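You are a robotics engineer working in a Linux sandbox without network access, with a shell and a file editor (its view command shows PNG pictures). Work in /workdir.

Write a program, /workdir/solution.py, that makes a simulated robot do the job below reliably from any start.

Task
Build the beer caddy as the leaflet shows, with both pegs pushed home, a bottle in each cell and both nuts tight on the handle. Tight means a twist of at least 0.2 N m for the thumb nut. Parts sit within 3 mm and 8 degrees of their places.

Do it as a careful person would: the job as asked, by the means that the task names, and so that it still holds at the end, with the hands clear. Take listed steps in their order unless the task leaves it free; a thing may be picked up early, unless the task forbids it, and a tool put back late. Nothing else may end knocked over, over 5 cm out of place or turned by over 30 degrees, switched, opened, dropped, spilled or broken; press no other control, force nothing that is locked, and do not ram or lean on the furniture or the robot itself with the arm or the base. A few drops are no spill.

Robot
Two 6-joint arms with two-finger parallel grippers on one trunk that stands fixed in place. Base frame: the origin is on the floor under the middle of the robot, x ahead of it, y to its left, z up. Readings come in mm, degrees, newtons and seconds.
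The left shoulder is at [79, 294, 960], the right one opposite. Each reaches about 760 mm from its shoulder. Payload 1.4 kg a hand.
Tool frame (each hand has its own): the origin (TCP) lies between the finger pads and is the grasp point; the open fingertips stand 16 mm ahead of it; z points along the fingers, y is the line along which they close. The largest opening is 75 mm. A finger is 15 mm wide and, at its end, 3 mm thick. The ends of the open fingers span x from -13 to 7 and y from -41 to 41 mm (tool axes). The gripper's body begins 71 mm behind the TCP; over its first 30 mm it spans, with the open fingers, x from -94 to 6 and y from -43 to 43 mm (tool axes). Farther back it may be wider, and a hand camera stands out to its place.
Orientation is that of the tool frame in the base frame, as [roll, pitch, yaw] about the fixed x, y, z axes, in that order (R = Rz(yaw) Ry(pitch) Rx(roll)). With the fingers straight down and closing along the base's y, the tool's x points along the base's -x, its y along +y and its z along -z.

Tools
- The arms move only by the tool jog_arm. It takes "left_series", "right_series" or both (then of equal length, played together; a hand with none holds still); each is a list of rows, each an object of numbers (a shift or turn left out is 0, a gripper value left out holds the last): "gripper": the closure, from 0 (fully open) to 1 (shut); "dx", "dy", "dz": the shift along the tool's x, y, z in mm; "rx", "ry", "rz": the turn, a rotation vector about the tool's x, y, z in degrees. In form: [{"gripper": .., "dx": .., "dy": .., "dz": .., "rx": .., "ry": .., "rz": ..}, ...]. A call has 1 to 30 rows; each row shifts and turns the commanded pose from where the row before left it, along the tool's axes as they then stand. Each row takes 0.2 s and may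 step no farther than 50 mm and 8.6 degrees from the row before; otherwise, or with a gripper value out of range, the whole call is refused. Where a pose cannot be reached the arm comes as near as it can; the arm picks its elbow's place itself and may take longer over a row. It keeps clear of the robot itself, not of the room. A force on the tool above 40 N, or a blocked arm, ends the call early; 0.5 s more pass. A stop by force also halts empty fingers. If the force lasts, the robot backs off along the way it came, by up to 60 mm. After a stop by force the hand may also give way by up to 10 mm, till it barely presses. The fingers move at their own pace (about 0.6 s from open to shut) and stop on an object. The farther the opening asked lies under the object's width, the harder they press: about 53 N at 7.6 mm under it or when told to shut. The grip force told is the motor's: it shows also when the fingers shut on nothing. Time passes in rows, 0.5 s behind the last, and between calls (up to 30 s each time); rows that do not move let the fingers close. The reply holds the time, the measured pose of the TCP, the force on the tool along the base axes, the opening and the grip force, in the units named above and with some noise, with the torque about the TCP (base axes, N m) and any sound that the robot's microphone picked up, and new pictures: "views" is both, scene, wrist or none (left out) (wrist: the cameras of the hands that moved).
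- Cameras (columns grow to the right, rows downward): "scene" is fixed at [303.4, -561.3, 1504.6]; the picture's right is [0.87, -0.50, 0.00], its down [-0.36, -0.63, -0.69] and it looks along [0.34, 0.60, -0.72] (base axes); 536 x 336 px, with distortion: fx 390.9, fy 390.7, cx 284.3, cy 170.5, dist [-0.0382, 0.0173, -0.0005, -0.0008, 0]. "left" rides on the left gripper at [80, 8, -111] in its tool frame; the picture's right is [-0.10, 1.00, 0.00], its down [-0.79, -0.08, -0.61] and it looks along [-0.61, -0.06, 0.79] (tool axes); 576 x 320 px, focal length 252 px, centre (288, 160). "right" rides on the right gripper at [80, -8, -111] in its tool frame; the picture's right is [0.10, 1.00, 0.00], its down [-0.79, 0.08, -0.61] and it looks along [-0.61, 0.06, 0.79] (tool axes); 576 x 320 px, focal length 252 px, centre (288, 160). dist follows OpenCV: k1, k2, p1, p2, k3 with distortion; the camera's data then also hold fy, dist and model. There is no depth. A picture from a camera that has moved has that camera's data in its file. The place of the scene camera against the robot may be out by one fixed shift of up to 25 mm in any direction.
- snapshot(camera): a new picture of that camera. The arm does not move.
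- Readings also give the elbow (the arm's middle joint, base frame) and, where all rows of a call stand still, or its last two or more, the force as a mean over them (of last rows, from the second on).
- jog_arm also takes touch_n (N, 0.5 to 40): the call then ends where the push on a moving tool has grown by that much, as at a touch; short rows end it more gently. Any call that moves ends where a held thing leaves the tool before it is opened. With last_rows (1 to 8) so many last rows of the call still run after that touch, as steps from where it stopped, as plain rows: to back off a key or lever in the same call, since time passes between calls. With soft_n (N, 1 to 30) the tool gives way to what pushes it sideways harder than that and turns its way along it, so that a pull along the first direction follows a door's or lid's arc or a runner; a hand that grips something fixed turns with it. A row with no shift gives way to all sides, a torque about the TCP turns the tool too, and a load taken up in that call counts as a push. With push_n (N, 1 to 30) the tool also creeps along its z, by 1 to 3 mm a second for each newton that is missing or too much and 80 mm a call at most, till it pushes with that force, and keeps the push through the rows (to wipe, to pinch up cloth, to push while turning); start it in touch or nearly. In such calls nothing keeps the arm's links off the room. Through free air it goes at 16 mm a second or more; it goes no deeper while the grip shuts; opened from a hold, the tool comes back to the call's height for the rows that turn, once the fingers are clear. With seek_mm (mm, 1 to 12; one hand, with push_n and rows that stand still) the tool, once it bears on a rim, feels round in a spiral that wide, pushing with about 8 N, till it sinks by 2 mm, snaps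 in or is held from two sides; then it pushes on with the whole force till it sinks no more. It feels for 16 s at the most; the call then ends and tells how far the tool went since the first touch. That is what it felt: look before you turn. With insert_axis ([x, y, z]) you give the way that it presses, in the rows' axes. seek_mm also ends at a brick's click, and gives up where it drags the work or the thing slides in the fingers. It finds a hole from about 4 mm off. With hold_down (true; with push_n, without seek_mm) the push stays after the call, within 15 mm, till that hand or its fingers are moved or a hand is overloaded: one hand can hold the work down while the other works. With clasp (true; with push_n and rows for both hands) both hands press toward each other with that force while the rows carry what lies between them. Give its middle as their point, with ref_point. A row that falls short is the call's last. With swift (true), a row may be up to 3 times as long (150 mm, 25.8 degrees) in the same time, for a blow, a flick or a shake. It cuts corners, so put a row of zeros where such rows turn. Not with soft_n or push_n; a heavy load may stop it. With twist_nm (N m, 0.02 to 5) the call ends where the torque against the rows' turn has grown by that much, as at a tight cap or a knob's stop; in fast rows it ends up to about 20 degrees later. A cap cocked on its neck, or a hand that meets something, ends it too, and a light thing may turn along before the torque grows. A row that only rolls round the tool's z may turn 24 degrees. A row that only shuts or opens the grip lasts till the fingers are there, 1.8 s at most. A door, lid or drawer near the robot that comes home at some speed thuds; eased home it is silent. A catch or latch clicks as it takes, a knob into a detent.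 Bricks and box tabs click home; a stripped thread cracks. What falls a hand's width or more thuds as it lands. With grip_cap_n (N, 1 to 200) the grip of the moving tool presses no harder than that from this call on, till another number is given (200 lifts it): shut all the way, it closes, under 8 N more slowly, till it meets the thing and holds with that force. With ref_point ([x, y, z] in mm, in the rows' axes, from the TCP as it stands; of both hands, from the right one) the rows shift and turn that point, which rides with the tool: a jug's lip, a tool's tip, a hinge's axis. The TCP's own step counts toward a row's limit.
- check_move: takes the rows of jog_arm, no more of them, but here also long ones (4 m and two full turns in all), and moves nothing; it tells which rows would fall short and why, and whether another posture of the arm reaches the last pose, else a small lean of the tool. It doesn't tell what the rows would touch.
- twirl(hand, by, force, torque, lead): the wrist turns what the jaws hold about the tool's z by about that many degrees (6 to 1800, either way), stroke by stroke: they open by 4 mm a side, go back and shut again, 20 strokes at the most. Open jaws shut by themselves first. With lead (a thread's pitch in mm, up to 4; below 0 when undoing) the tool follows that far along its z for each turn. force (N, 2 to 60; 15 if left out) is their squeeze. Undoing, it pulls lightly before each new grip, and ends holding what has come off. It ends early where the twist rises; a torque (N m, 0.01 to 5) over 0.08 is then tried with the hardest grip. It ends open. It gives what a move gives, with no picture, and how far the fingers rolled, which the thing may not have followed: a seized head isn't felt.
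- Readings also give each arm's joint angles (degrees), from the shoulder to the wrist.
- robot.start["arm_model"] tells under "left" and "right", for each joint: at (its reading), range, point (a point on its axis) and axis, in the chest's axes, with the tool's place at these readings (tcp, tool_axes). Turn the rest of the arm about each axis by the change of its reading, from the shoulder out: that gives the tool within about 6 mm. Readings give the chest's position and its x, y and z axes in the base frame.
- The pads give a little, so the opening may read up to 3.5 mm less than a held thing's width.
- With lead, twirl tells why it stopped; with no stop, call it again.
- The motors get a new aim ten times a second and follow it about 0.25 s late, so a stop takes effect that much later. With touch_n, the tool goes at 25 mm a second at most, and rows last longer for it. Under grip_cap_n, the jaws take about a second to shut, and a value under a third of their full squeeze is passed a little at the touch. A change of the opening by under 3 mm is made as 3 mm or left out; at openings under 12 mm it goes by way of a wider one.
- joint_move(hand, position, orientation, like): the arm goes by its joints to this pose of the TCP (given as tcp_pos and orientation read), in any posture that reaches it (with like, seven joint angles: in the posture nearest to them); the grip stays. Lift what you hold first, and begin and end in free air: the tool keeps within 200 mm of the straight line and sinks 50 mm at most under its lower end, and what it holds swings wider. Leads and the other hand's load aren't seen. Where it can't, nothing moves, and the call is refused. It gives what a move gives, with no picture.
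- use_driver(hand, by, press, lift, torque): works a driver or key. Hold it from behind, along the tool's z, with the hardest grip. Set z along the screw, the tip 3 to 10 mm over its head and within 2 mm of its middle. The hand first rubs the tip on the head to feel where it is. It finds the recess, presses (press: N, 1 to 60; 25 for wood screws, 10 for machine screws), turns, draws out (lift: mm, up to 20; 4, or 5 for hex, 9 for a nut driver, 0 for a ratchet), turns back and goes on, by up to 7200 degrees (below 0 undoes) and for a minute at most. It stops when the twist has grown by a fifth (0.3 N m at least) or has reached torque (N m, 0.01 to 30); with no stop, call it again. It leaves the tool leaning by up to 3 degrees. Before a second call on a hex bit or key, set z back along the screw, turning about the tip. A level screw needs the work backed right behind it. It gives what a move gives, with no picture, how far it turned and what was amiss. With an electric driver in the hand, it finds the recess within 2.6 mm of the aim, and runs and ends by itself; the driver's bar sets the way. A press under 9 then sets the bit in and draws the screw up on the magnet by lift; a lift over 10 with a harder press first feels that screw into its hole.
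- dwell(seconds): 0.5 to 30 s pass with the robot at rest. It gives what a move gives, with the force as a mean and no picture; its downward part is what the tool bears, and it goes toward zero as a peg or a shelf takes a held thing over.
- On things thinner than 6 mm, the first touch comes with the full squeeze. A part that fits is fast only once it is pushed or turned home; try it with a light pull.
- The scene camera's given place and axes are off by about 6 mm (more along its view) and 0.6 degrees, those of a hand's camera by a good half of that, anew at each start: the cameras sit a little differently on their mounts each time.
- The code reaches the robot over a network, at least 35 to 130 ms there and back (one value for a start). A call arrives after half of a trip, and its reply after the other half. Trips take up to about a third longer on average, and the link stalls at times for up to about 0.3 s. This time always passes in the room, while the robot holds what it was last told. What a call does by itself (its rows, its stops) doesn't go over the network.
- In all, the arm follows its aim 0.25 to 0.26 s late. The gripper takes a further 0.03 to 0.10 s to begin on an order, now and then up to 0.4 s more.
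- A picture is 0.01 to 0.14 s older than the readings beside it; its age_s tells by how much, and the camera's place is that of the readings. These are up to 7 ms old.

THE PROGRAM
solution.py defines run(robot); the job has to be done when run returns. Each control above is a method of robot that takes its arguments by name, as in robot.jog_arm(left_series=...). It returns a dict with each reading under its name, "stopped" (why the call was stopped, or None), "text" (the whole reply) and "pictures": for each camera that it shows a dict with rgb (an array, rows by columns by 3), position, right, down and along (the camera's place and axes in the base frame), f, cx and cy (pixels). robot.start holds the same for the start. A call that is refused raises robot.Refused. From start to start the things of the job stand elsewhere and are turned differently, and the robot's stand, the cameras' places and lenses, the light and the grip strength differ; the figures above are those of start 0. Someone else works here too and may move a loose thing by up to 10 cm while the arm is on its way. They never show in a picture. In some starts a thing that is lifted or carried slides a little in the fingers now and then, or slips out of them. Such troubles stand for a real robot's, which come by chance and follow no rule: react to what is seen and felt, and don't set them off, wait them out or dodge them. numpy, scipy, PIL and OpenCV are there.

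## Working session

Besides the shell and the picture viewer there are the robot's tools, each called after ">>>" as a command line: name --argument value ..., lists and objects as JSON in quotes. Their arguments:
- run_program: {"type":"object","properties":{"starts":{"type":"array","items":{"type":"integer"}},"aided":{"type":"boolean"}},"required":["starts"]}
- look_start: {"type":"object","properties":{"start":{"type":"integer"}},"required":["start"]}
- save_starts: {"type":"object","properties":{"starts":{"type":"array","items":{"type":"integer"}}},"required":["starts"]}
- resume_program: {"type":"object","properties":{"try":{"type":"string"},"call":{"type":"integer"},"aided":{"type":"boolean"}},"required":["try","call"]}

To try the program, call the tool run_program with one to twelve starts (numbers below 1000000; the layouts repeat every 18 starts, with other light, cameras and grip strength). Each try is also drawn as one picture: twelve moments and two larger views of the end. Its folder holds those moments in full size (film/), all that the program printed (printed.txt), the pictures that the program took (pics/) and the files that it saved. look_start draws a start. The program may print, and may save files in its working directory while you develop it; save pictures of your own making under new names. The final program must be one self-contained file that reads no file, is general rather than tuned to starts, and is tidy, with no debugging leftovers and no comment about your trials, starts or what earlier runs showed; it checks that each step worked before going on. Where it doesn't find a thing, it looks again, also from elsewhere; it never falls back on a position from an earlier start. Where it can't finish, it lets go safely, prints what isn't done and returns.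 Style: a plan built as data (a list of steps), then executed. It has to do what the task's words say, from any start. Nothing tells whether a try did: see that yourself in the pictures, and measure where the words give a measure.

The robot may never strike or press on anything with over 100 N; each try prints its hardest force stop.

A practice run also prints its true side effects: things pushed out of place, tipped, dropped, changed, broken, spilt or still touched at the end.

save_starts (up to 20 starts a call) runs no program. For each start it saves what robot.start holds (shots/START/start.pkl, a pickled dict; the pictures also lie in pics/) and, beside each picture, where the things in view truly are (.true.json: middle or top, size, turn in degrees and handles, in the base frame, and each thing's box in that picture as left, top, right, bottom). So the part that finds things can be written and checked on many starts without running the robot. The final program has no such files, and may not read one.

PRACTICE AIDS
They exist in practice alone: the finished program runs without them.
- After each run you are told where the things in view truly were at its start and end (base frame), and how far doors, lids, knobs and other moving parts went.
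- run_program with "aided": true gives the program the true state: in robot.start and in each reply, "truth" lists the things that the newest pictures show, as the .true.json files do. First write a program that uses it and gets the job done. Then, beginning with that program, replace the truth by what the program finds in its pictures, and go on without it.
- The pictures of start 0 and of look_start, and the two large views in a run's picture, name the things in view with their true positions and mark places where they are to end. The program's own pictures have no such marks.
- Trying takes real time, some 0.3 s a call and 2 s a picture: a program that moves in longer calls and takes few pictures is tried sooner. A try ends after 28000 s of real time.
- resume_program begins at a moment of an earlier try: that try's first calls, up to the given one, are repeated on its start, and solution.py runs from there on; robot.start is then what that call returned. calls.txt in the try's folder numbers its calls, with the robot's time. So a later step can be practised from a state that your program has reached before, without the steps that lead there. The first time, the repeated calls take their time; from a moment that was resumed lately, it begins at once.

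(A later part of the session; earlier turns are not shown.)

```bash
cd /workdir && wc -l src/*.py && cat src/p2_shapes.py src/p5_finding.py
```

```text
   198 src/p1_geometry.py
   207 src/p2_shapes.py
   211 src/p3_sight.py
   243 src/p4_world.py
   287 src/p5_finding.py
   296 src/p6_planning.py
   175 src/p7_motion.py
   358 src/p8_handling.py
   328 src/p9_bench.py
   329 src/pa_fitting.py
   108 src/pb_finishing.py
    36 src/pc_plan.py
  2776 total


# ---------------------------------------------------------------- shapes of the things

# Materials, with how warm (log red/blue) and how green (log green/red) each one looks.
GREY, PALE, BROWN, GREEN, BRASS, STEEL, GLASS, HOLE, ROBOT, UNKNOWN = range(10)
HUES = np.array([[0, 0], [0.7, -0.2], [1.0, -0.5], [-0.3, 0.6], [1.4, -0.3],
                 [0, 0], [0.2, -0.1], [0.7, -0.2], [0, 0], [0, 0]], float)

Solid = namedtuple("Solid", "corners normals offsets material")


def solid(corners, material):
    corners = np.asarray(corners, float)
    planes = ConvexHull(corners).equations
    planes = planes[np.unique(np.round(planes, 3) + 0.0, axis=0, return_index=True)[1]]
    return Solid(corners, planes[:, :3], -planes[:, 3], material)


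def lift(outline, axis, level):
    """Points in space for an outline that is drawn across the given axis."""
    return np.insert(np.asarray(outline, float), axis, level, axis=1)


def ring(radius, count=12, centre=(0, 0)):
    angles = np.arange(count) * 2 * np.pi / count
    return np.array(centre) + radius * np.c_[np.cos(angles), np.sin(angles)]


def rectangle(a0, a1, b0, b1):
    return [(a0, b0), (a1, b0), (a1, b1), (a0, b1)]


class Shape:
    """A thing as convex solids, with the straight edges and round outlines a camera may see."""

    def __init__(self, spacing=5.0):
        self.spacing = spacing
        self.solids, self.lines, self.rounds = [], [], []

    def outline(self, points):
        self.lines += list(zip(points, np.roll(points, -1, axis=0)))

    def prism(self, outline, axis, low, high, material, edges=True):
        bottom, top = lift(outline, axis, low), lift(outline, axis, high)
        self.solids.append(solid(np.vstack([bottom, top]), material))
        if edges:
            self.outline(bottom)
            self.outline(top)
            self.lines += list(zip(bottom, top))
        return self

    def box(self, x, y, z, material, edges=True):
        return self.prism(rectangle(*x, *y), 2, *z, material, edges)

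    def hole(self, outline, axis, level):
        """The dark mouth of a hole or slot in a face."""
        self.prism(outline, axis, level - 0.03, level + 0.03, HOLE, edges=False)
        self.outline(lift(outline, axis, level))
        return self

    def turned(self, profile, axis, material, rims=()):
        """A round piece from (level, radius) pairs; rims are the indices of its sharp circles."""
        for (z0, r0), (z1, r1) in zip(profile, profile[1:]):
            ends = [lift(ring(r0), axis, z0), lift(ring(r1), axis, z1)]
            self.solids.append(solid(np.vstack(ends), material))
            self.rounds.append((axis, z0, r0, z1, r1))
        for level, radius in (profile[i] for i in rims):
            self.outline(lift(ring(radius * 1.005, 20), axis, level))
        return self

    def inside(self, points):
        hit = np.zeros(points.shape[:-1], bool)
        for piece in self.solids:
            hit |= (points @ piece.normals.T <= piece.offsets).all(-1)
        return hit

    def finish(self):
        """Spreads points along the edges, leaving out seams between the solids."""
        self.corners = np.vstack([piece.corners for piece in self.solids])
        points, tangents, labels = [np.zeros((0, 3))], [np.zeros((0, 3))], [np.zeros(0, int)]
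        for label, (a, b) in enumerate(self.lines):
            count = max(1, round(norm(b - a) / self.spacing))
            points.append(a + np.outer((np.arange(count) + 0.5) / count, b - a))
            tangents.append(np.tile(unit(b - a), (count, 1)))
            labels.append(np.full(count, label))
        points, tangents, labels = np.vstack(points), np.vstack(tangents), np.concatenate(labels)
        across = unit(np.cross(tangents, [0.31, 0.53, 0.79]))
        around = ring(0.4, 16) @ np.stack([across, np.cross(tangents, across)], axis=1)
        filled = self.inside(points[:, None] + around).sum(1)
        mouths = np.zeros(len(points), bool)
        for piece in self.solids:
            if piece.material == HOLE:
                mouths |= (points @ piece.normals.T <= piece.offsets + 0.1).all(1)
        keep = mouths | ((filled != 8) & (filled < 15))
        self.points, self.tangents, self.labels = points[keep], tangents[keep], labels[keep]
        return self

    def edge_points(self, eye):
        """Edge points, their directions and their edges' numbers, as seen from a point."""
        points, tangents, labels = [self.points], [self.tangents], [self.labels]
        for number, (axis, z0, r0, z1, r1) in enumerate(self.rounds):
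            seen, slope = np.delete(eye, axis), (r1 - r0) / (z1 - z0)
            cosine = (r0 + slope * (eye[axis] - z0)) / max(norm(seen), 1e-6)
            if abs(cosine) >= 1:
                continue
            count = max(1, round((z1 - z0) / self.spacing))
            for way in (0, 1):
                angle = np.arctan2(seen[1], seen[0]) + (2 * way - 1) * np.arccos(cosine)
                out = np.array([[np.cos(angle), np.sin(angle)]])
                a, b = lift(r0 * out, axis, z0)[0], lift(r1 * out, axis, z1)[0]
                points.append(a + np.outer((np.arange(count) + 0.5) / count, b - a))
                tangents.append(np.tile(unit(b - a), (count, 1)))
                labels.append(np.full(count, len(self.lines) + 2 * number + way))
        return np.vstack(points), np.vstack(tangents), np.concatenate(labels)


def span(size, middle=0.0):
    return middle - size / 2, middle + size / 2


def floor_shape():
    shape = Shape().box(span(184), span(160), (0, 24), PALE)
    for end in (-1, 1):
        shape.hole(rectangle(*span(12.8, 66 * end), *span(80.8)), 2, 24)
        shape.hole(ring(4.25, 12, (0, 14)), 0, 92 * end)
    return shape.hole(rectangle(*span(6.8), *span(120.4)), 2, 24)


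def board_shape():
    shape = Shape().box(span(12), span(80), (0, 20), PALE).box((-6, 1), span(156), (20, 104), PALE)
    for across in ((-78, -69.2), (-60, 60), (69.2, 78)):
        shape.box((1, 6), across, (20, 104), PALE)
    shape.prism([(-52, 104), (52, 104), (15, 205), (-15, 205)], 0, -6, 6, PALE)
    return shape.turned([(205, 3), (237, 3)], 2, STEEL)


def divider_shape(whole, cut):
    shape = Shape().box(span(119), span(6), whole, BROWN)
    return shape.box((-59.5, -3.5), span(6), cut, BROWN).box((3.5, 59.5), span(6), cut, BROWN)


def handle_shape():
    shape = Shape().box(span(168), span(26), (0, 16), BROWN)
    return shape.hole(ring(3.7, 12, (-66, 0)), 2, 16).hole(ring(3.7, 12, (66, 0)), 2, 16)


def bottle_shape():
    shape = Shape().turned([(0, 27), (40, 27)], 2, GLASS, [1]).turned([(40, 27), (80, 27)], 2, UNKNOWN, [1])
    shape.turned([(80, 27), (100, 27), (120, 19.3), (140, 11.7), (158, 11.7)], 2, GLASS)
    return shape.turned([(158, 15), (168, 15)], 2, BRASS, [0, 1])


FINGER_TIP = np.array([(5.5, .1, 15.7), (5.5, 2.9, 15.7), (-5.4, .1, 15.7), (-5.4, 2, 15.7), (-17.3, .1, 2.6)])


def finger_shape(way):
    """A finger, with its pad in the plane y = 0; way tells on which side of it the finger lies."""
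    shape, mirror = Shape(4), np.array([1, way, 1])
    tip = FINGER_TIP * mirror
    knee = np.array([(6.1, 7.4, -11.7), (6.1, 1.6, -11.7), (-29.1, .6, -11.7), (-29.1, 5, -11.7)]) * mirror
    root = np.array([(7.4, 22.7, -52), (7.4, 4, -52), (-46.4, 1.8, -31), (-71, 4, -52), (-71, 20, -52)]) * mirror
    shape.solids += [solid(np.vstack([tip, knee]), ROBOT), solid(np.vstack([knee, root]), ROBOT)]
    shape.lines += [(tip[1], knee[0]), (knee[0], root[0]), (tip[0], tip[1]), (tip[0], tip[2]),
                    (tip[2], tip[4]), (tip[4], knee[2]), (knee[2], root[2])]
    return shape.box((-92, 7.5), sorted((4 * way, 24 * way)), (-70, -52), ROBOT, edges=False)


def hand_shape(side):
    shape = Shape().box((-94, 7), span(90), (-101, -70), ROBOT, edges=False)
    shape.box((-20, 7), sorted((0, 45 * side)), (-76, -62), ROBOT, edges=False)
    return shape.box((-74, -14), span(60), (-195, -101), ROBOT, edges=False)


def camera_shape(side):
    shape = Shape().box((74, 104), span(30, 8 * side), (-136, -106), ROBOT, edges=False)
    return shape.box((-14, 74), span(14, 4 * side), (-128, -112), ROBOT, edges=False)


SHAPES = {name: shape.finish() for name, shape in {
    "floor": floor_shape(),
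    "end board": board_shape(),
    "peg": Shape(3).box((-30, -8), span(18), span(18), BROWN).turned(
        [(-8, 3.9), (26, 3.9), (30, 2.4)], 0, BROWN, [2]),
    "slat": Shape().box(span(129), span(8), (0, 72), GREEN),
    "notched divider": divider_shape((0, 40), (40, 72)),
    "forked divider": divider_shape((32, 64), (0, 32)),
    "bottle": bottle_shape(),
    "handle": handle_shape(),
    "nut": Shape(3).turned([(0, 7.8), (4, 7.8)], 2, BRASS, [0]).turned(
        [(4, 12.5), (14, 12.5)], 2, BRASS, [0, 1]).hole(ring(3.4), 2, 14),
    "board rack": Shape().box(span(104), span(100), (0, 23.6), PALE),
    "slat rack": Shape().box(span(124), span(146), (0, 13.8), PALE),
    "divider stand": Shape().box(span(133.5), span(27.5), (0, 13.8), PALE),
    "turning space": Shape().prism(ring(135, 16), 2, 0, 100, PALE, edges=False),
    "finger +": finger_shape(1), "finger -": finger_shape(-1),
    "left hand": hand_shape(1), "right hand": hand_shape(-1),
    "left camera": camera_shape(1), "right camera": camera_shape(-1),
    "link": Shape().box(span(310), span(70), span(70), ROBOT, edges=False),
    "wrist": Shape().prism(ring(31, 12, (37, 0)), 2, -30, 90, ROBOT, edges=False).prism(
        [(-67, -20), (-37, -30), (37, 30), (37, 90), (3, 90), (-67, 20)], 1, -32, 32, ROBOT, edges=False),
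}.items()}


def gripper_bodies(hand, opening):
    return [(SHAPES["finger +"], frame((0, opening / 2, 0))), (SHAPES["finger -"], frame((0, -opening / 2, 0))),
            (SHAPES[hand + " hand"], frame()), (SHAPES[hand + " camera"], frame())]


# ---------------------------------------------------------------- finding and following things

# What is looked for: its colour, how many there are, the turns to try, and its members as
# (kind, x, y, z, yaw). The parts that stand in racks are looked for together with their racks.
Sought = namedtuple("Sought", "material count yaws members")
SOUGHT = [
    Sought(GREEN, 1, range(-9, 10, 3), [
        ("slat rack", 0, 0, 0, 0), ("slat", -52, 0, 4, -90), ("slat", 0, 0, 4, -90),
        ("forked divider", 52, 0, 4, -90), ("board rack", 183, 20, 0, 0),
        ("end board", 183, -12, 4, 90), ("end board", 183, 52, 4, -90)]),
    Sought(PALE, 1, range(0, 180, 9), [("floor", 0, 0, 0, 0)]),
    Sought(BROWN, 1, range(-15, 16, 5), [("divider stand", 0, 0, 0, 0), ("notched divider", 0, 0, 4, 0)]),
    Sought(BRASS, 4, [0], [("bottle", 0, 0, 0, 0)]),
    Sought(BROWN, 1, range(0, 180, 6), [("handle", 0, 0, 0, 0)]),
    Sought(BROWN, 2, range(0, 360, 15), [("peg", 0, 0, 9, 0)]),
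    Sought(BRASS, 2, [0], [("nut", 0, 0, 0, 0)]),
]
RACKS = ("slat rack", "board rack", "divider stand")
WORKTOP = np.array([(-112.0, -660.0), (385.0, 225.0)])  # corners, from the slat rack's middle
AHEAD = flat(390, 290, BENCH_Z)  # until that rack is found: puts the worktop squarely before the robot
ON_BENCH = spread(1, z=0.04, tilt=0.03, yaw=0.7)  # how a thing slides on the bench
SLID = np.array([1.5, 0.02, 1.5, 0.05, 2.0, 0.05])  # how it slides between the fingers, along the tool's axes


def soft(values, width):
    return 0.5 + 0.5 * np.tanh(values / (2 * width))


def colour_maps(view, free):
    """For each material, how well each pixel's colour suits it, judged against the grey bench."""
    logs = np.log(cv2.GaussianBlur(view.rgb.astype(np.float32), (0, 0), 0.8) + 8)
    hues = np.stack([logs[..., 0] - logs[..., 2], logs[..., 1] - logs[..., 0]], axis=2)
    grey = free & (np.abs(hues[..., 0] - 0.07) < 0.2) & (np.abs(hues[..., 1] + 0.03) < 0.1)
    warm, green = np.moveaxis(hues - (np.median(hues[grey], axis=0) if grey.any() else 0), 2, 0)
    red, wood = -green - 0.39 * warm, soft(warm - 0.2, 0.04)
    glare = soft(logs[..., :2].min(2) - 5.42, 0.03) * soft(warm - 0.02, 0.02)
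    greens = cv2.morphologyEx(soft(green - 0.09, 0.02), cv2.MORPH_CLOSE, np.ones((7, 7)))
    return {GREEN: greens,
            PALE: np.maximum(glare, wood * soft(0.03 - red, 0.012) * soft(0.75 - warm, 0.05)),
            BROWN: soft(warm - 0.36, 0.06) * soft(red + 0.003, 0.012) * soft(0.36 - red, 0.02),
            BRASS: np.maximum(glare, wood * soft(-0.04 - red, 0.015))}


def template(sought, random):
    """Points inside the pieces of the sought colour, and a fence of points round them."""
    pieces = [apply(flat(*place), piece.corners) for kind, *place in sought.members
              for piece in SHAPES[kind].solids if piece.material == sought.material]
    inside = np.vstack([random.dirichlet(np.full(len(corners), 1.5 / len(corners)), 48 // len(pieces)) @ corners
                        for corners in pieces])
    corners = np.vstack(pieces)
    swollen = (corners[:, None, :2] + ring(6.0, 8)).reshape(-1, 2)
    hull = swollen[ConvexHull(swollen).vertices]
    hull = np.vstack([hull, hull[:1]])
    run = np.r_[0, np.cumsum(np.linalg.norm(np.diff(hull, axis=0), axis=1))]
    fence = np.c_[tuple(np.interp(np.arange(24) * run[-1] / 24, run, column) for column in hull.T)]
    return np.vstack([inside, lift(fence, 2, corners[:, 2].min()), lift(fence, 2, corners[:, 2].max())])


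def colour_guesses(world, view, camera, sought, colour, hits):
    """Poses on the bench at which the sought thing's colour fills its outline, with scores, best first."""
    points = template(sought, world.random)
    inside = points[:-48]
    middle = inside[np.linalg.norm(inside - inside.mean(0), axis=1).argmin()]
    known = (hits.owner >= 0) & (hits.material == sought.material)
    rows, columns = np.nonzero((colour > 0.6) & ~known)
    rays = view.rays(np.c_[columns, rows]) @ camera[:3, :3].T
    rays = rays[rays[:, 2] < -0.1]
    places = camera[:2, 3] + rays[:, :2] * (BENCH_Z + middle[2] - camera[2, 3]) / rays[:, 2:]
    low, high = ((170, -480), (870, 520)) if world.bench is None else world.bench[:2, 3] + WORKTOP + [(0, 0), (15, 0)]
    places = np.unique(np.round(places[((places > low) & (places < high)).all(1)] / 3) * 3, axis=0)
    places = world.random.permutation(places)[:30000 // max(len(sought.yaws), 10)]
    to_camera = inv(camera).astype(np.float32)

    def score(places, yaw):
        local = (points - [*middle[:2], 0]) @ (to_camera[:3, :3] @ rot("z", yaw)).T
        seen = (apply(to_camera, lift(places, 2, BENCH_Z))[:, None] + local).astype(np.float32)
        pixels = view.project(seen)
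        column, row = np.moveaxis(np.clip(np.rint(pixels), 0, view.size - 1).astype(int), 2, 0)
        hidden = ~view.holds(pixels, 0) | known[row, column]
        hidden |= (hits.owner[row, column] >= 0) & (hits.depth[row, column] < seen[..., 2])
        values = colour[row, column]
        filled = np.where(hidden, 0.3, values)[:, :-48].mean(1)
        fence = np.where(hidden, 0.2, values)[:, -48:].reshape(len(places), 2, 24).min(1).mean(1)
        return filled - 1.5 * fence

    if not len(places):
        return
    scores = np.array([score(places, yaw) for yaw in sought.yaws])
    while scores.max() > 0.4:
        turn, best = np.unravel_index(scores.argmax(), scores.shape)
        near = places[best] + world.random.normal(size=(150, 2)) * 3
        yaws = [sought.yaws[turn] + step for step in ((-6, -3, 0, 3, 6) if len(sought.yaws) > 1 else (0,))]
        fine = np.array([score(near, yaw) for yaw in yaws])
        step, nearest = np.unravel_index(fine.argmax(), fine.shape)
        yield flat(*near[nearest], BENCH_Z, yaws[step]) @ frame((-middle[0], -middle[1], 0)), fine.max()
        alike = np.abs(wrap(np.array(sought.yaws) - sought.yaws[turn], 180)) < 40
        scores[np.ix_(alike, np.linalg.norm(places - places[best], axis=1) < 30)] = 0


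def doubt_between(world, thing, base, point):
    """By how much (mm) a point that goes with a thing may be off against another thing."""
    return np.sqrt(np.trace(world.doubt(thing, base, point)[:3, :3]))


def is_adrift(world, hand):
    """Whether a camera's place over the bench is so doubtful that it might take one outline for another."""
    return not any(doubt_between(world, rack, world.camera[hand], apply(rack.pose, (100, -250, 0))) < 9
                   for rack in world.all("slat rack"))


def try_guess(world, hand, view, sought, pose, colour_score):
    """Keeps a guess if the picture shows the edges of such a thing there."""
    before, least = world.snapshot(), max(0.76 - 0.25 * colour_score, 0.67 * is_adrift(world, hand))
    (kind, *place), *others = sought.members
    group = [world.add(kind, pose @ flat(*place), EXACT)]
    camera, errors = world.locate(world.camera[hand])
    ray = pose[:3, 3] - camera[:3, 3]
    errors = carried(errors, ray)
    errors[:3] -= np.outer(ray / ray[2], errors[2])
    errors[3:5] = 0
    world.tie(group[0], errors)
    world.loosen(group[0], ON_BENCH * [6, 6, 1, 1, 1, 0 if len(sought.yaws) == 1 else 7])
    for kind, *place in others:
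        doubt = spread(3, z=0.04, tilt=0.03, yaw=0.5) if kind in RACKS else spread(1, tilt=0.4, yaw=0.4)
        group.append(world.add(kind, flat(*place), doubt, group[0]))
    scores = np.array([(0, 0), *world.fit(hand, view, group).values()])
    there = world.pose(group[0])[:3, 3]
    crowded = any(norm(thing.pose[:3, 3] - there)
                  < 20 + 2.5 * (thing.kind == group[0].kind) * doubt_between(world, group[0], thing, there)
                  for thing in world.things if thing.parent is None and thing not in group)
    agreement, outline = scores.T
    if crowded or outline.sum() < 5 or (agreement[outline > 25] < 0.4).any() or np.average(agreement, weights=outline) < least:
        world.restore(before)
        return False
    if group[0].kind == "slat rack":
        world.bench = world.pose(group[0])
    elif group[0].kind != "floor":
        group[0].found_from = camera[:3, 3]
    return True


def missing(world):
    return [sought for sought in SOUGHT if len(world.all(sought.members[-1][0])) < sought.count]


def doubtful(world):
    return [thing for thing in world.things if thing.found_from is not None]


def find_missing(world, hand, view):
    """Looks through a view for all that has not been found yet or has been lost."""
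    hits = None
    for sought in missing(world):
        for _ in range(sought.count):
            camera = world.pose(world.camera[hand])
            if hits is None:
                grid = np.mgrid[1:view.size[1]:3, 1:view.size[0]:3]
                coarse = cast(view, camera, world.bodies(hand)[1], grid[::-1].reshape(2, -1).T.astype(float))
                fine = np.ix_(np.arange(view.size[1]) // 3, np.arange(view.size[0]) // 3)
                hits = Hits(*(column.reshape(grid[0].shape)[fine] for column in coarse[:3]), None, None)
                colours = colour_maps(view, hits.material == GREY)
            guesses = colour_guesses(world, view, camera, sought, colours[sought.material], hits)
            if not any(try_guess(world, hand, view, sought, *guess) for guess in itertools.islice(guesses, 4)):
                break
            hits = None
            if sought not in missing(world):
                break


def is_loose(thing):
    return thing.parent is None and thing.kind not in RACKS and thing.kind != "floor"


def members(world, root):
    return [root] + [thing for thing in world.things if thing.parent is root]


def root_of(world, thing):
    """The thing on the bench, or in a hand, that carries this one."""
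    return root_of(world, thing.parent) if thing.parent in world.things else thing


def mean_score(scores, things):
    """The mean agreement of some things, and the amount of their outline."""
    agreement, outline = np.array([(0, 1e-6)] + [scores[thing] for thing in things if thing in scores]).T
    return np.average(agreement, weights=outline), outline.sum()


def unsettle(world, root, mm):
    """Allows that a thing has slid by so much, on the bench or between the fingers."""
    if root.parent is None:
        world.loosen(root, ON_BENCH * [mm, mm, 1, 1, 1, mm])
    else:
        world.loosen(root, SLID * mm / 2, world.pose(root.parent))


def fit_widely(world, hand, view, group, flex=0.0):
    """Fits a group; what agrees badly is tried again with more doubt, and the better fit is kept.

    flex is the share of that doubt that also falls on the camera's own place. What the hand itself holds
    is not tried again, since its camera looks along the way in which that slides."""
    before, families = world.snapshot(), {}
    for thing in group:
        families.setdefault(root_of(world, thing), []).append(thing)
    scores = world.fit(hand, view, group)
    for mm in (4, 12):
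        poor = [root for root, family in families.items() if root is not world.held(hand)
                for agreement, outline in [mean_score(scores, family)] if agreement < 0.58 and outline > 8]
        if not poor:
            break
        best, doubted = world.snapshot(), sum((families[root] for root in poor), [])
        world.restore(before)
        world.loosen(world.flex[hand], FLEX * mm * flex)
        for root in poor:
            unsettle(world, root, mm)
        wider = world.fit(hand, view, group)
        if (mean_score(wider, doubted)[0] > max(mean_score(scores, doubted)[0] + 0.1, 0.5)
                and mean_score(wider, group)[0] > mean_score(scores, group)[0]):
            scores = wider
        else:
            world.restore(best)
    return scores


def refind(world, hand, view, root):
    """Tries places all round for a thing that a view does not show where it was; gives the scores at the best one."""
    family, before, found = members(world, root), world.snapshot(), [(0.0, {}, world.snapshot())]
    for offset in np.vstack([ring(25, 6), ring(52, 12), ring(82, 18)]):
        root.pose = shifted(root.pose, (*offset, 0))
        unsettle(world, root, 9)
        scores = world.fit(hand, view, family)
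        agreement, outline = mean_score(scores, family)
        found.append(((agreement - 0.58) * (outline > 20) * outline, scores, world.snapshot()))
        world.restore(before)
    _, scores, best = max(found, key=lambda entry: entry[0])
    world.restore(best)
    return scores


def fit_together(world, hand, view, things):
    """Fits things all at once, in several tries; the best one is kept only if much of their outline agrees."""
    before, found = world.snapshot(), [(8.0, {}, world.snapshot())]
    for _ in range(5 * bool(things)):
        scores = world.fit(hand, view, things)
        merit = sum(max(agreement - 0.6, -0.12) * outline for agreement, outline in scores.values())
        found.append((merit, scores, world.snapshot()))
        world.restore(before)
        if not scores or mean_score(scores, things)[0] > 0.76:
            break
    _, scores, best = max(found, key=lambda entry: entry[0])
    world.restore(best)
    return scores


def absorb(world, hand, view, watched=()):
    """Learns what a view shows; gives the agreement and the outline seen for each thing in it."""
    if world.held(hand) is None and world.opening[hand] > 15:
        world.fit(hand, view, world.fingers[hand], 0.6)
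    steady = [thing for thing in world.things if thing not in watched and not is_loose(thing)]
    loose = [thing for thing in world.things if thing not in watched and is_loose(thing)]
    if is_adrift(world, hand):
        scores, loose = fit_together(world, hand, view, steady + loose), []
    else:
        scores = fit_widely(world, hand, view, steady, 0.17)
    for floor in world.all("floor"):
        agreement, outline = mean_score(scores, members(world, floor))
        if agreement < 0.3 and outline > 15 and members(world, floor)[1:]:
            scores |= refind(world, hand, view, floor)
    for thing in [*watched, *loose]:
        scores.update(world.fit(hand, view, [thing]) if thing.seat else fit_widely(world, hand, view, [thing]))
    for root in [thing for thing in world.things if thing.parent is None]:
        family = members(world, root)
        agreement, outline = mean_score(scores, family)
        if agreement > 0.5:
            root.misses = 0
            if root in doubtful(world) and outline > 6 and norm(world.pose(world.camera[hand])[:3, 3] - root.found_from) > 80:
                root.found_from = None
        elif agreement < 0.33 and outline > 6:
            root.misses += 2 if agreement < 0.15 and outline > 40 else 1
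        as_found = any([kind for kind, *_ in sought.members] == [thing.kind for thing in family] for sought in SOUGHT)
        if root.misses >= 2 and as_found:
            world.things = [thing for thing in world.things if thing not in family]
    find_missing(world, hand, view)
    world.bench = world.pose(world.all("slat rack")[0]) if world.all("slat rack") else None
    return scores
```

```bash
cd /workdir && cat src/p8_handling.py
```

```text
# ---------------------------------------------------------------- how each part is held and where it goes

def pinch(x, y, tip_z, yaw, pitch):
    """The tool's pose that has the pads' ends at (x, y) and the lowest fingertip at tip_z."""
    turn = pointing(yaw, pitch)
    place = np.array([x, y, 0.0]) - 9 * turn[:, 2]
    place[2] = tip_z - (FINGER_TIP @ turn.T)[:, 2].min()
    return frame(place, turn)


def peg_pinch(yaw, pitch):
    """One finger on the end of the peg's head, the other on its shoulder, just over the shaft."""
    return backed(frame((-19, 0, 0), pointing(yaw, pitch)), 20.5)


# width: between the fingers; play: how much wider they open; rise: the lift that frees the part;
# turns: the turns about z that leave it the same; grips: (cost, the tool's pose in the part's frame);
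# spares: more grips, which serve only to move it about on the bench.
Handling = namedtuple("Handling", "width play rise turns grips spares", defaults=[[]])
ROUND = tuple(range(0, 360, 15))
HANDLING = {
    "floor": Handling(19.6, 8, 0, (0, 180), [
        (pitch / 100, pinch(82.2, 0, 10, yaw, pitch)) for yaw in (90, 270) for pitch in (10, 25, 38, 48)]),
    "end board": Handling(12, 18, 45, (0,), [
        (pitch / 100, pinch(0, 0, 172, yaw, pitch)) for yaw in (90, 270) for pitch in (25, 35, 45, 55, 70, 85)]),
    "peg": Handling(22, 14, 35, (0,), [
        (0, pinch(-24, 0, -6, yaw, pitch)) for yaw, pitch in ((0, 39), (0, 42), (180, -30), (180, -33), (180, -36))], [
        *((abs(pitch - 32) / 60, peg_pinch(yaw, pitch)) for yaw in (90, 270) for pitch in (10, 20, 30, 40)),
        *((pitch / 100 + (x > 0), pinch(x, 0, -6, yaw, pitch))
          for x in (-19, 14) for yaw in (0, 180) for pitch in (10, 28, 43))]),
    "slat": Handling(8, 16, 40, (0, 180), [
        (abs(pitch - 15) / 60, pinch(-x, 0, 57, 0, pitch)) for pitch, x in ((0, 44), (10, 28), (20, 12), (27, 0))]),
    "notched divider": Handling(6, 16, 40, (0, 180), [
        (pitch / 60, pinch(x, 0, 57, 0, pitch)) for pitch in (0, 10, 20, 30) for x in (-20, 20)]),
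    "forked divider": Handling(6, 16, 40, (0, 180), [
        (pitch / 60, pinch(-x, 0, 51, 0, pitch)) for pitch, x in ((0, 44), (10, 28), (20, 12))]),
    "bottle": Handling(30, 20, 35, ROUND, [
        (abs(pitch - 45) / 100, pinch(0, 0, 150, 0, pitch)) for pitch in (30, 45, 60, 72)], [
        (1.0, pinch(0, 0, 150, 0, 86))]),
    "handle": Handling(26, 18, 35, (0, 180), [
        (pitch / 100, pinch(0, 0, 3, 0, pitch)) for pitch in (5, 15, 25, 35, 43)], [
        (0.6 + pitch / 100, pinch(x, 0, 3, 0, pitch)) for x in (-50, 50) for pitch in (10, 28, 43)]),
    "nut": Handling(25, 18, 35, ROUND, [
        (pitch / 60, pinch(-1, 0, 3.5, 0, pitch)) for pitch in (5, 15, 25, 35, 43)]),
}

# A place on the caddy: the part's pose in the floor's frame, the way in which it goes in, how far from its
# place it first meets the caddy, how far from its place it is let go, the hands for it, the seat of the
# part that has to stand true for it, and how far before the caddy it sets out.
Seat = namedtuple("Seat", "kind pose way entry release hands through runup", defaults=[HANDS, None, 20])
BOARD_SEATS = [Seat("end board", flat(66 * end, 0, 4, 90 + 90 * end), -UP, 20, 0) for end in (-1, 1)]
PEG_SEATS = [Seat("peg", flat(84 * end, 0, 14, 90 + 90 * end), np.array([-end, 0, 0]), 38, 0, [hand], board)
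             for end, hand, board in zip((-1, 1), ("right", "left"), BOARD_SEATS)]
SLAT_SEATS = [Seat("slat", flat(0, 64.6 * side, 24), -UP, 84, 0) for side in (-1, 1)]
NOTCHED_SEAT = Seat("notched divider", flat(0, 0, 16, 90), -UP, 80, 0)
FORKED_SEAT = Seat("forked divider", flat(0, 0, 24), -UP, 64, 48, through=NOTCHED_SEAT)
BOTTLE_SEATS = [Seat("bottle", flat(31.5 * end, 31.8 * side, 24), -UP, 72, 0) for side in (-1, 1) for end in (-1, 1)]
HANDLE_SEAT = Seat("handle", flat(0, 0, 209), -UP, 32, 0)
NUT_SEATS = [Seat("nut", flat(66 * end, 0, 225), -UP, 16, 8) for end in (-1, 1)]
BULK = [*BOARD_SEATS, *PEG_SEATS, *SLAT_SEATS, *BOTTLE_SEATS, HANDLE_SEAT]

# One way to do half of a move: the tool's poses, and the part's pose with the turn that was chosen.
Half = namedtuple("Half", "cost blockers pose tools")
Move = namedtuple("Move", "cost hand thing grip take give")


def holds(kind, opening):
    """Whether fingers that have shut to this opening have such a part between them."""
    width = HANDLING[kind].width
    narrowest = 8 if kind == "peg" else width  # a peg may be held by its shaft
    return min(0.72 * narrowest, narrowest - 4) < opening < width + 2


def short_of(seat, mm):
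    """The part's pose, in the floor's frame, while it has still so far to go."""
    return shifted(seat.pose, -mm * seat.way)


def left_to_go(seat, pose):
    return (seat.pose - pose)[:3, 3] @ seat.way


def is_started(seat, pose):
    """Whether a part at this pose in the floor's frame has entered its seat, if only part of the way."""
    togo = left_to_go(seat, pose)
    return togo < seat.entry - 4 and norm((short_of(seat, togo) - pose)[:3, 3]) < (9 if seat.kind == "peg" else 5)


def is_lodged(seat, pose):
    """Whether this is a peg that is so far in its hole that it stays there by itself."""
    return seat.kind == "peg" and is_started(seat, pose) and left_to_go(seat, pose) < 30


def occupant(world, seat):
    """The part that has been put on a seat, if any."""
    return next((thing for thing in world.all(seat.kind) if thing.seat and np.allclose(thing.seat.pose, seat.pose)), None)


def lodger(world, seat):
    """The peg that is lodged in a seat, if any."""
    thing = occupant(world, seat)
    return thing if thing and is_lodged(seat, thing.pose) else None


def best_half(room, poses, tools_for, margin=None, bend=0.0):
    """The cheapest of some like poses of a part; tools_for gives the tool's poses for one of them.

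    An arm that is nearly stretched follows badly, so fine work asks for at least this bend of the elbow."""
    def spare(pose):
        angles = [room.world.joints_to(room.hand, tool) for tool in tools_for(pose)]
        return min(min(joint_room(joints), (joints[2] - bend) / 3) for joints in angles)

    def twist(pose):
        joints = room.world.joints_to(room.hand, tools_for(pose)[0])
        return (abs(joints[5]) + abs(joints[4] - 90)) / 300 + max(bend + 20 - joints[2], 0) / 15

    best = Half(np.inf, [], None, None)
    for pose in sorted((pose for pose in poses if spare(pose) >= (margin or room.world.margin) - 1.5), key=twist):
        if twist(pose) + 0.45 < best.cost:
            cost, blockers = room.judge(tools_for(pose), margin)
            best = min(best, Half(cost + twist(pose), blockers, pose, tools_for(pose)), key=lambda half: half.cost)
    return best


def alike(kind, pose):
    return [pose @ flat(0, 0, 0, turn) for turn in HANDLING[kind].turns]


def on_bench(room, kind, pose, grip):
    """The best way to take a part from this pose with this grip, or to set it down there."""
    rise = HANDLING[kind].rise
    return best_half(room, alike(kind, pose), lambda at: [backed(at @ grip), at @ grip, raised(at @ grip, rise)])


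def on_caddy(room, floor, seat, grip, margin=None):
    """The best way to lead a part to its seat with this grip."""
    def tools_for(pose):
        tools = [floor @ shifted(pose, -mm * seat.way) @ grip
                 for mm in np.interp([0, 0.65, 1], [0, 1], [seat.entry + seat.runup, seat.release])]
        return tools + [backed(tools[-1], 25)]

    return best_half(room, alike(seat.kind, seat.pose), tools_for, margin, 38.0)


def gripper_room(world, hand, kind, **room):
    handling = HANDLING[kind]
    return Room(world, hand, handling.width + handling.play, loaded=False, others=(), **room)


def stock(world, kind):
    """The parts of a kind that are not yet on the caddy."""
    return [thing for thing in world.all(kind) if thing.seat is None]


def moves_to(world, seat, floor_pose, things, **room):
    """The ways to take one of these things to a seat, cheapest first; for None, only the way in counts."""
    moves = []
    if peg := lodger(world, seat):  # it has only the rest of its way to go
        seat = seat._replace(runup=max(left_to_go(seat, peg.pose), 10) - seat.entry)
    for hand in seat.hands:
        space = gripper_room(world, hand, seat.kind, **room)
        for cost, grip in HANDLING[seat.kind].grips:
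            give = on_caddy(space, floor_pose, seat, grip)
            for thing in things if give.cost < np.inf else ():
                space.overlook(thing)
                take = Half(0, [], None, []) if thing is None else on_bench(space, seat.kind, world.pose(thing), grip)
                space.overlook(None)
                blockers = [blocker for blocker in give.blockers if blocker is not thing]
                total = cost + take.cost + give.cost - 3 * (len(give.blockers) - len(blockers))
                moves.append(Move(total, hand, thing, grip, take, give._replace(blockers=blockers)))
    return sorted((move for move in moves if move.cost < np.inf), key=lambda move: move.cost)


def rehearse(world, floor, site, seats):
    """Seat by seat, the moves that there would be if the caddy stood at a site with nothing loose about."""
    caddy = members(world, floor)
    built = [(thing.shape, site @ inv(world.pose(floor)) @ world.pose(thing)) for thing in caddy if thing.kind != "peg"]
    gone = caddy + [thing for thing in world.things if is_loose(thing)]
    for seat in seats:
        racked = [thing for thing in stock(world, seat.kind) if thing not in gone]
        moves = moves_to(world, seat, site, racked or [None], ignore=gone, extra=built)
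        yield moves
        gone = gone + [move.thing for move in moves[:1]]
        if seat.kind != "peg":
            built = built + [(SHAPES[seat.kind], site @ seat.pose)]


def arm_space(world, hand, kind, tools):
    """The bodies of an arm that handles a kind of part at these poses of the tool."""
    opening = HANDLING[kind].width + HANDLING[kind].play
    return [body for tool in tools for body in world.arm_bodies(hand, world.joints_to(hand, tool), opening)]


def usual_site(world, for_pegs):
    """About where the caddy has to stand, as x, y and yaw, and how widely these vary.

    While the pegs go in, each arm has to get at one end; after that the caddy stands close before the robot."""
    nearest, rack = max(world.bench[0, 3] + WORKTOP[0, 0] + 85, 350), world.bench[1, 3]
    return np.array([[520, rack - 255, 88], [35, 40, 8]] if for_pegs else [[nearest + 15, rack - 240, 122], [40, 50, 20]])


def site_at(world, x, y, yaw):
    """A site for the caddy, kept off the worktop's edge and off the racks."""
    return flat(max(x, usual_site(world, False)[0, 0] - 15), min(y, world.bench[1, 3] - 212), BENCH_Z, yaw)


def sites_for(world, floor, seats, for_pegs):
    """Places for the caddy, best first, from which most of the next seats can be served."""
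    caddy, now, found = members(world, floor), world.pose(floor), []
    others = [thing for thing in world.things if thing not in caddy]
    solids, loose = Solids([(thing.shape, world.pose(thing)) for thing in others]), list(map(is_loose, others))
    usual, widths = usual_site(world, for_pegs)

    def judge(site, bonus=0.0):
        close = solids.gaps(apply(site, skin(floor.shape, 11.0))) < 14
        if not (close & ~np.array(loose)).any():
            costs = [moves[0].cost for moves in itertools.takewhile(len, rehearse(world, floor, site, seats))]
            cost = sum(costs) + 4 * (len(seats) - len(costs)) + 3 * (len(costs) < len(seats)) + 0.3 * close.sum()
            if costs:
                found.append((cost + norm(site[:3, 3] - now[:3, 3]) / 300 - bonus, site))

    judge(now, 0.3 * len(seats))
    for turn in range(150):
        if turn < 24 or len(found) < 4:
            judge(site_at(world, *usual + (1 + turn / 40) * world.random.uniform(-1, 1, 3) * widths))
    for _ in range(24 * bool(found)):
        best = sorted(found, key=lambda entry: entry[0])[world.random.integers(min(2, len(found)))][1]
        judge(site_at(world, *[*best[:2, 3], yaw_of(best)] + world.random.normal(size=3) * [12, 12, 5]))
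    return [site for _, site in sorted(found, key=lambda entry: entry[0])]


def slides_between(world, floor, start, site):
    """The ways to slide the caddy from one site to another, held by a board or by the wall beyond an empty mortise."""
    built = {thing: inv(world.pose(floor)) @ world.pose(thing) for thing in members(world, floor)}
    boards, moves = [thing for thing in built if thing.kind == "end board"], []
    others = [thing for thing in world.things if thing not in built]
    solids = Solids([(thing.shape, world.pose(thing)) for thing in others])
    points = np.vstack(skins([(thing.shape, pose) for thing, pose in built.items()]))
    shift, turn = site[:3, 3] - start[:3, 3], wrap(yaw_of(site) - yaw_of(start))
    turns = [turn + more for more in ((0,) if boards else (-180, 0, 180)) if abs(turn + more) < 130]
    for turn, lead in itertools.product(turns, (1.0, 2.0, 0.5)):
        path = [frame(start[:3, 3] + share ** (1 / lead) * shift, rot("z", share * turn) @ start[:3, :3])
                for share in np.linspace(0, 1, 9)]
        gaps = np.array([solids.gaps(apply(pose, points)) for pose in path])
        swept = [thing for thing, gap in zip(others, gaps.T) if gap[1:].min() < min(12, gap[0] - 1)]
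        if not all(map(is_loose, swept)):
            continue
        for hand, thing in itertools.product(HANDS, boards or [floor]):
            room = gripper_room(world, hand, thing.kind, ignore=list(built))
            rest = [(part.shape, start @ pose) for part, pose in built.items() if part is not thing]
            alone = gripper_room(world, hand, thing.kind, ignore=world.things, extra=rest)
            for (cost, grip), held in itertools.product(HANDLING[thing.kind].grips, alike(thing.kind, built[thing])):
                tools = [pose @ held @ grip for pose in path]
                tools = [backed(tools[0])] + tools + [backed(tools[-1])]
                reach, blockers = room.judge(tools)
                rolls = [world.joints_to(hand, tool)[5] for tool in tools]
                if reach < np.inf and alone.judge(tools[:2])[0] < np.inf and np.abs(np.diff(rolls)).max() < 60:
                    blockers = blockers + [blocker for blocker in swept if blocker not in blockers]
                    cost += reach + 3 * len(swept) + abs(turn) / 200 + 0.1 * (lead != 1)
                    take = Half(0, blockers, start @ held, tools)
                    moves.append(Move(cost, hand, thing, grip, take, Half(0, [], path, tools)))
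    return sorted(moves, key=lambda move: move.cost)


def route_to(world, floor, sites):
    """The stops by which the caddy can be slid to one of some sites: that site, and one before it if need be."""
    now, random, routes = world.pose(floor), world.random, []
    for site in sites[:16]:
        if np.allclose(site, now):
            return []
        if slides_between(world, floor, now, site):
            return [site]
    for turn in range(200 * bool(sites)):
        site = sites[random.integers(min(len(sites), 1 + turn // 20))]
        angle = wrap(yaw_of(site) - yaw_of(now))
        angle -= 360 * np.sign(angle) * (abs(angle) > 110 and turn % 2)
        place = (now[:2, 3] + site[:2, 3]) / 2 + random.normal(size=2) * min(20 + turn / 2, 60) - (0, 20)
        stop = flat(max(place[0], site[0, 3]), place[1], BENCH_Z, yaw_of(now) + random.uniform(0.35, 0.65) * angle)
        first = slides_between(world, floor, now, stop)
        second = first and slides_between(world, floor, stop, site)
        if second:
            routes.append((first[0].cost + second[0].cost, [stop, site]))
        if len(routes) >= 6:
            break
    return min(routes, key=lambda route: route[0])[1] if routes else None


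def takes_of(room, thing, pose):
    """The first halves of all moves by which a hand can take a thing from a pose on the bench."""
    handling = HANDLING[thing.kind]
    return [Move(cost + take.cost, room.hand, thing, grip, take, None) for cost, grip in handling.grips + handling.spares
            for take in [on_bench(room, thing.kind, pose, grip)] if take.cost < np.inf]


def room_beside(world, hand, thing, site):
    """The room for taking a thing once the finished caddy stands at a site."""
    caddy = [(SHAPES[seat.kind], site @ seat.pose) for seat in BULK] + [(SHAPES["floor"], site)]
    return gripper_room(world, hand, thing.kind, ignore=[thing, *members(world, world.all("floor")[0])], extra=caddy)


def within_grasp(world, thing, site=None):
    """Whether a hand can take a thing, as things stand or with the finished caddy at a site."""
    return any(takes_of(gripper_room(world, hand, thing.kind, ignore=[thing]) if site is None
                        else room_beside(world, hand, thing, site), thing, world.pose(thing)) for hand in HANDS)


def parking_for(world, thing, taboo, uses, needed, site):
    """A move that sets a thing down clear of the taboo bodies, where one of its later moves can take it.

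    uses are those moves; needed tells that the thing is moved for their sake alone, if only to where their
    hand can fetch it; the caddy will stand at site. Of a thing in a hand, only the second half counts."""
    kind, pose, random = thing.kind, world.pose(thing), world.random
    rooms = {hand: gripper_room(world, hand, kind, ignore=[thing]) for hand in HANDS}
    afterwards = {hand: room_beside(world, hand, thing, site) for hand in HANDS} if not needed else rooms
    takes = [Move(0, hand, thing, inv(thing.pose), None, None) for hand in HANDS if world.held(hand) is thing]
    takes = takes or [move for hand in HANDS for move in takes_of(rooms[hand], thing, pose)]
    takes.sort(key=lambda move: move.cost)
    strangers = [hand for hand in HANDS if any(use.hand == hand for use in uses) and all(move.hand != hand for move in takes)]
    things, taboo = Solids(rooms["left"].bodies[:-1]), Solids(list(taboo) + [(TRUNK, frame())])
    points, (low, high) = skin(thing.shape, 11.0), WORKTOP + [(25, 0), (0, 0)]
    best, tried = Move(np.inf, *[None] * 5), 0
    for turn in range(4000 * bool(takes)):
        spot = world.bench @ flat(*random.uniform(low, high), -points[:, 2].min(), random.uniform(0, 360))
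        placed = apply(spot, points)
        if (apply(inv(world.bench), placed)[:, 0].min() < low[0] or things.gaps(placed).min() < 32 - turn / 250
                or taboo.gaps(placed).min() < 18):
            continue
        gives = [move._replace(cost=move.cost + give.cost + norm(spot[:3, 3] - pose[:3, 3]) / 1000, give=give)
                 for move in takes[:8] if move.cost + 0.9 < best.cost
                 for give in [on_bench(rooms[move.hand], kind, spot, move.grip)] if not give.blockers]
        move = min(gives, key=lambda move: move.cost, default=best)
        if move.cost + 0.45 < best.cost:
            later = [use.cost - uses[0].cost + on_bench(afterwards[use.hand], kind, spot, use.grip).cost for use in uses[:6]]
            later += [3.5 + relay.cost for hand in strangers for relay in takes_of(afterwards[hand], thing, spot)]
            best = min(best, move._replace(cost=move.cost + min(later + [np.inf if needed else 5.0])),
                       key=lambda move: move.cost)
        tried += 1
        if tried > 80 and best.cost < np.inf or tried > 600:
            break
    return best if best.cost < np.inf else None


def stroke_round(world, nut):
    """The hand, the grip and the tool's turns, in clockwise order, of the best stroke that turns a nut."""
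    place, found = world.pose(nut)[:3, 3], []
    for hand in HANDS:
        room = gripper_room(world, hand, "nut", ignore=[nut] + world.all("handle"))
        for cost, grip in HANDLING["nut"].grips:
            turns, costs = [], []
            for turn in range(180, -181, -10):
                tool = flat(*place, turn) @ grip
                costs = costs[-13:] + [room.judge([raised(tool, -7), backed(tool, 25)], 6.0)[0]]
                turns = turns[-13:] + [turn] if costs[-1] < np.inf else []
                if len(turns) > 4:
                    found.append((cost + np.mean(costs[-len(turns):]) + 40 / len(turns), hand, grip, turns))
    return min(found, key=lambda entry: entry[0])[1:] if found else None
```

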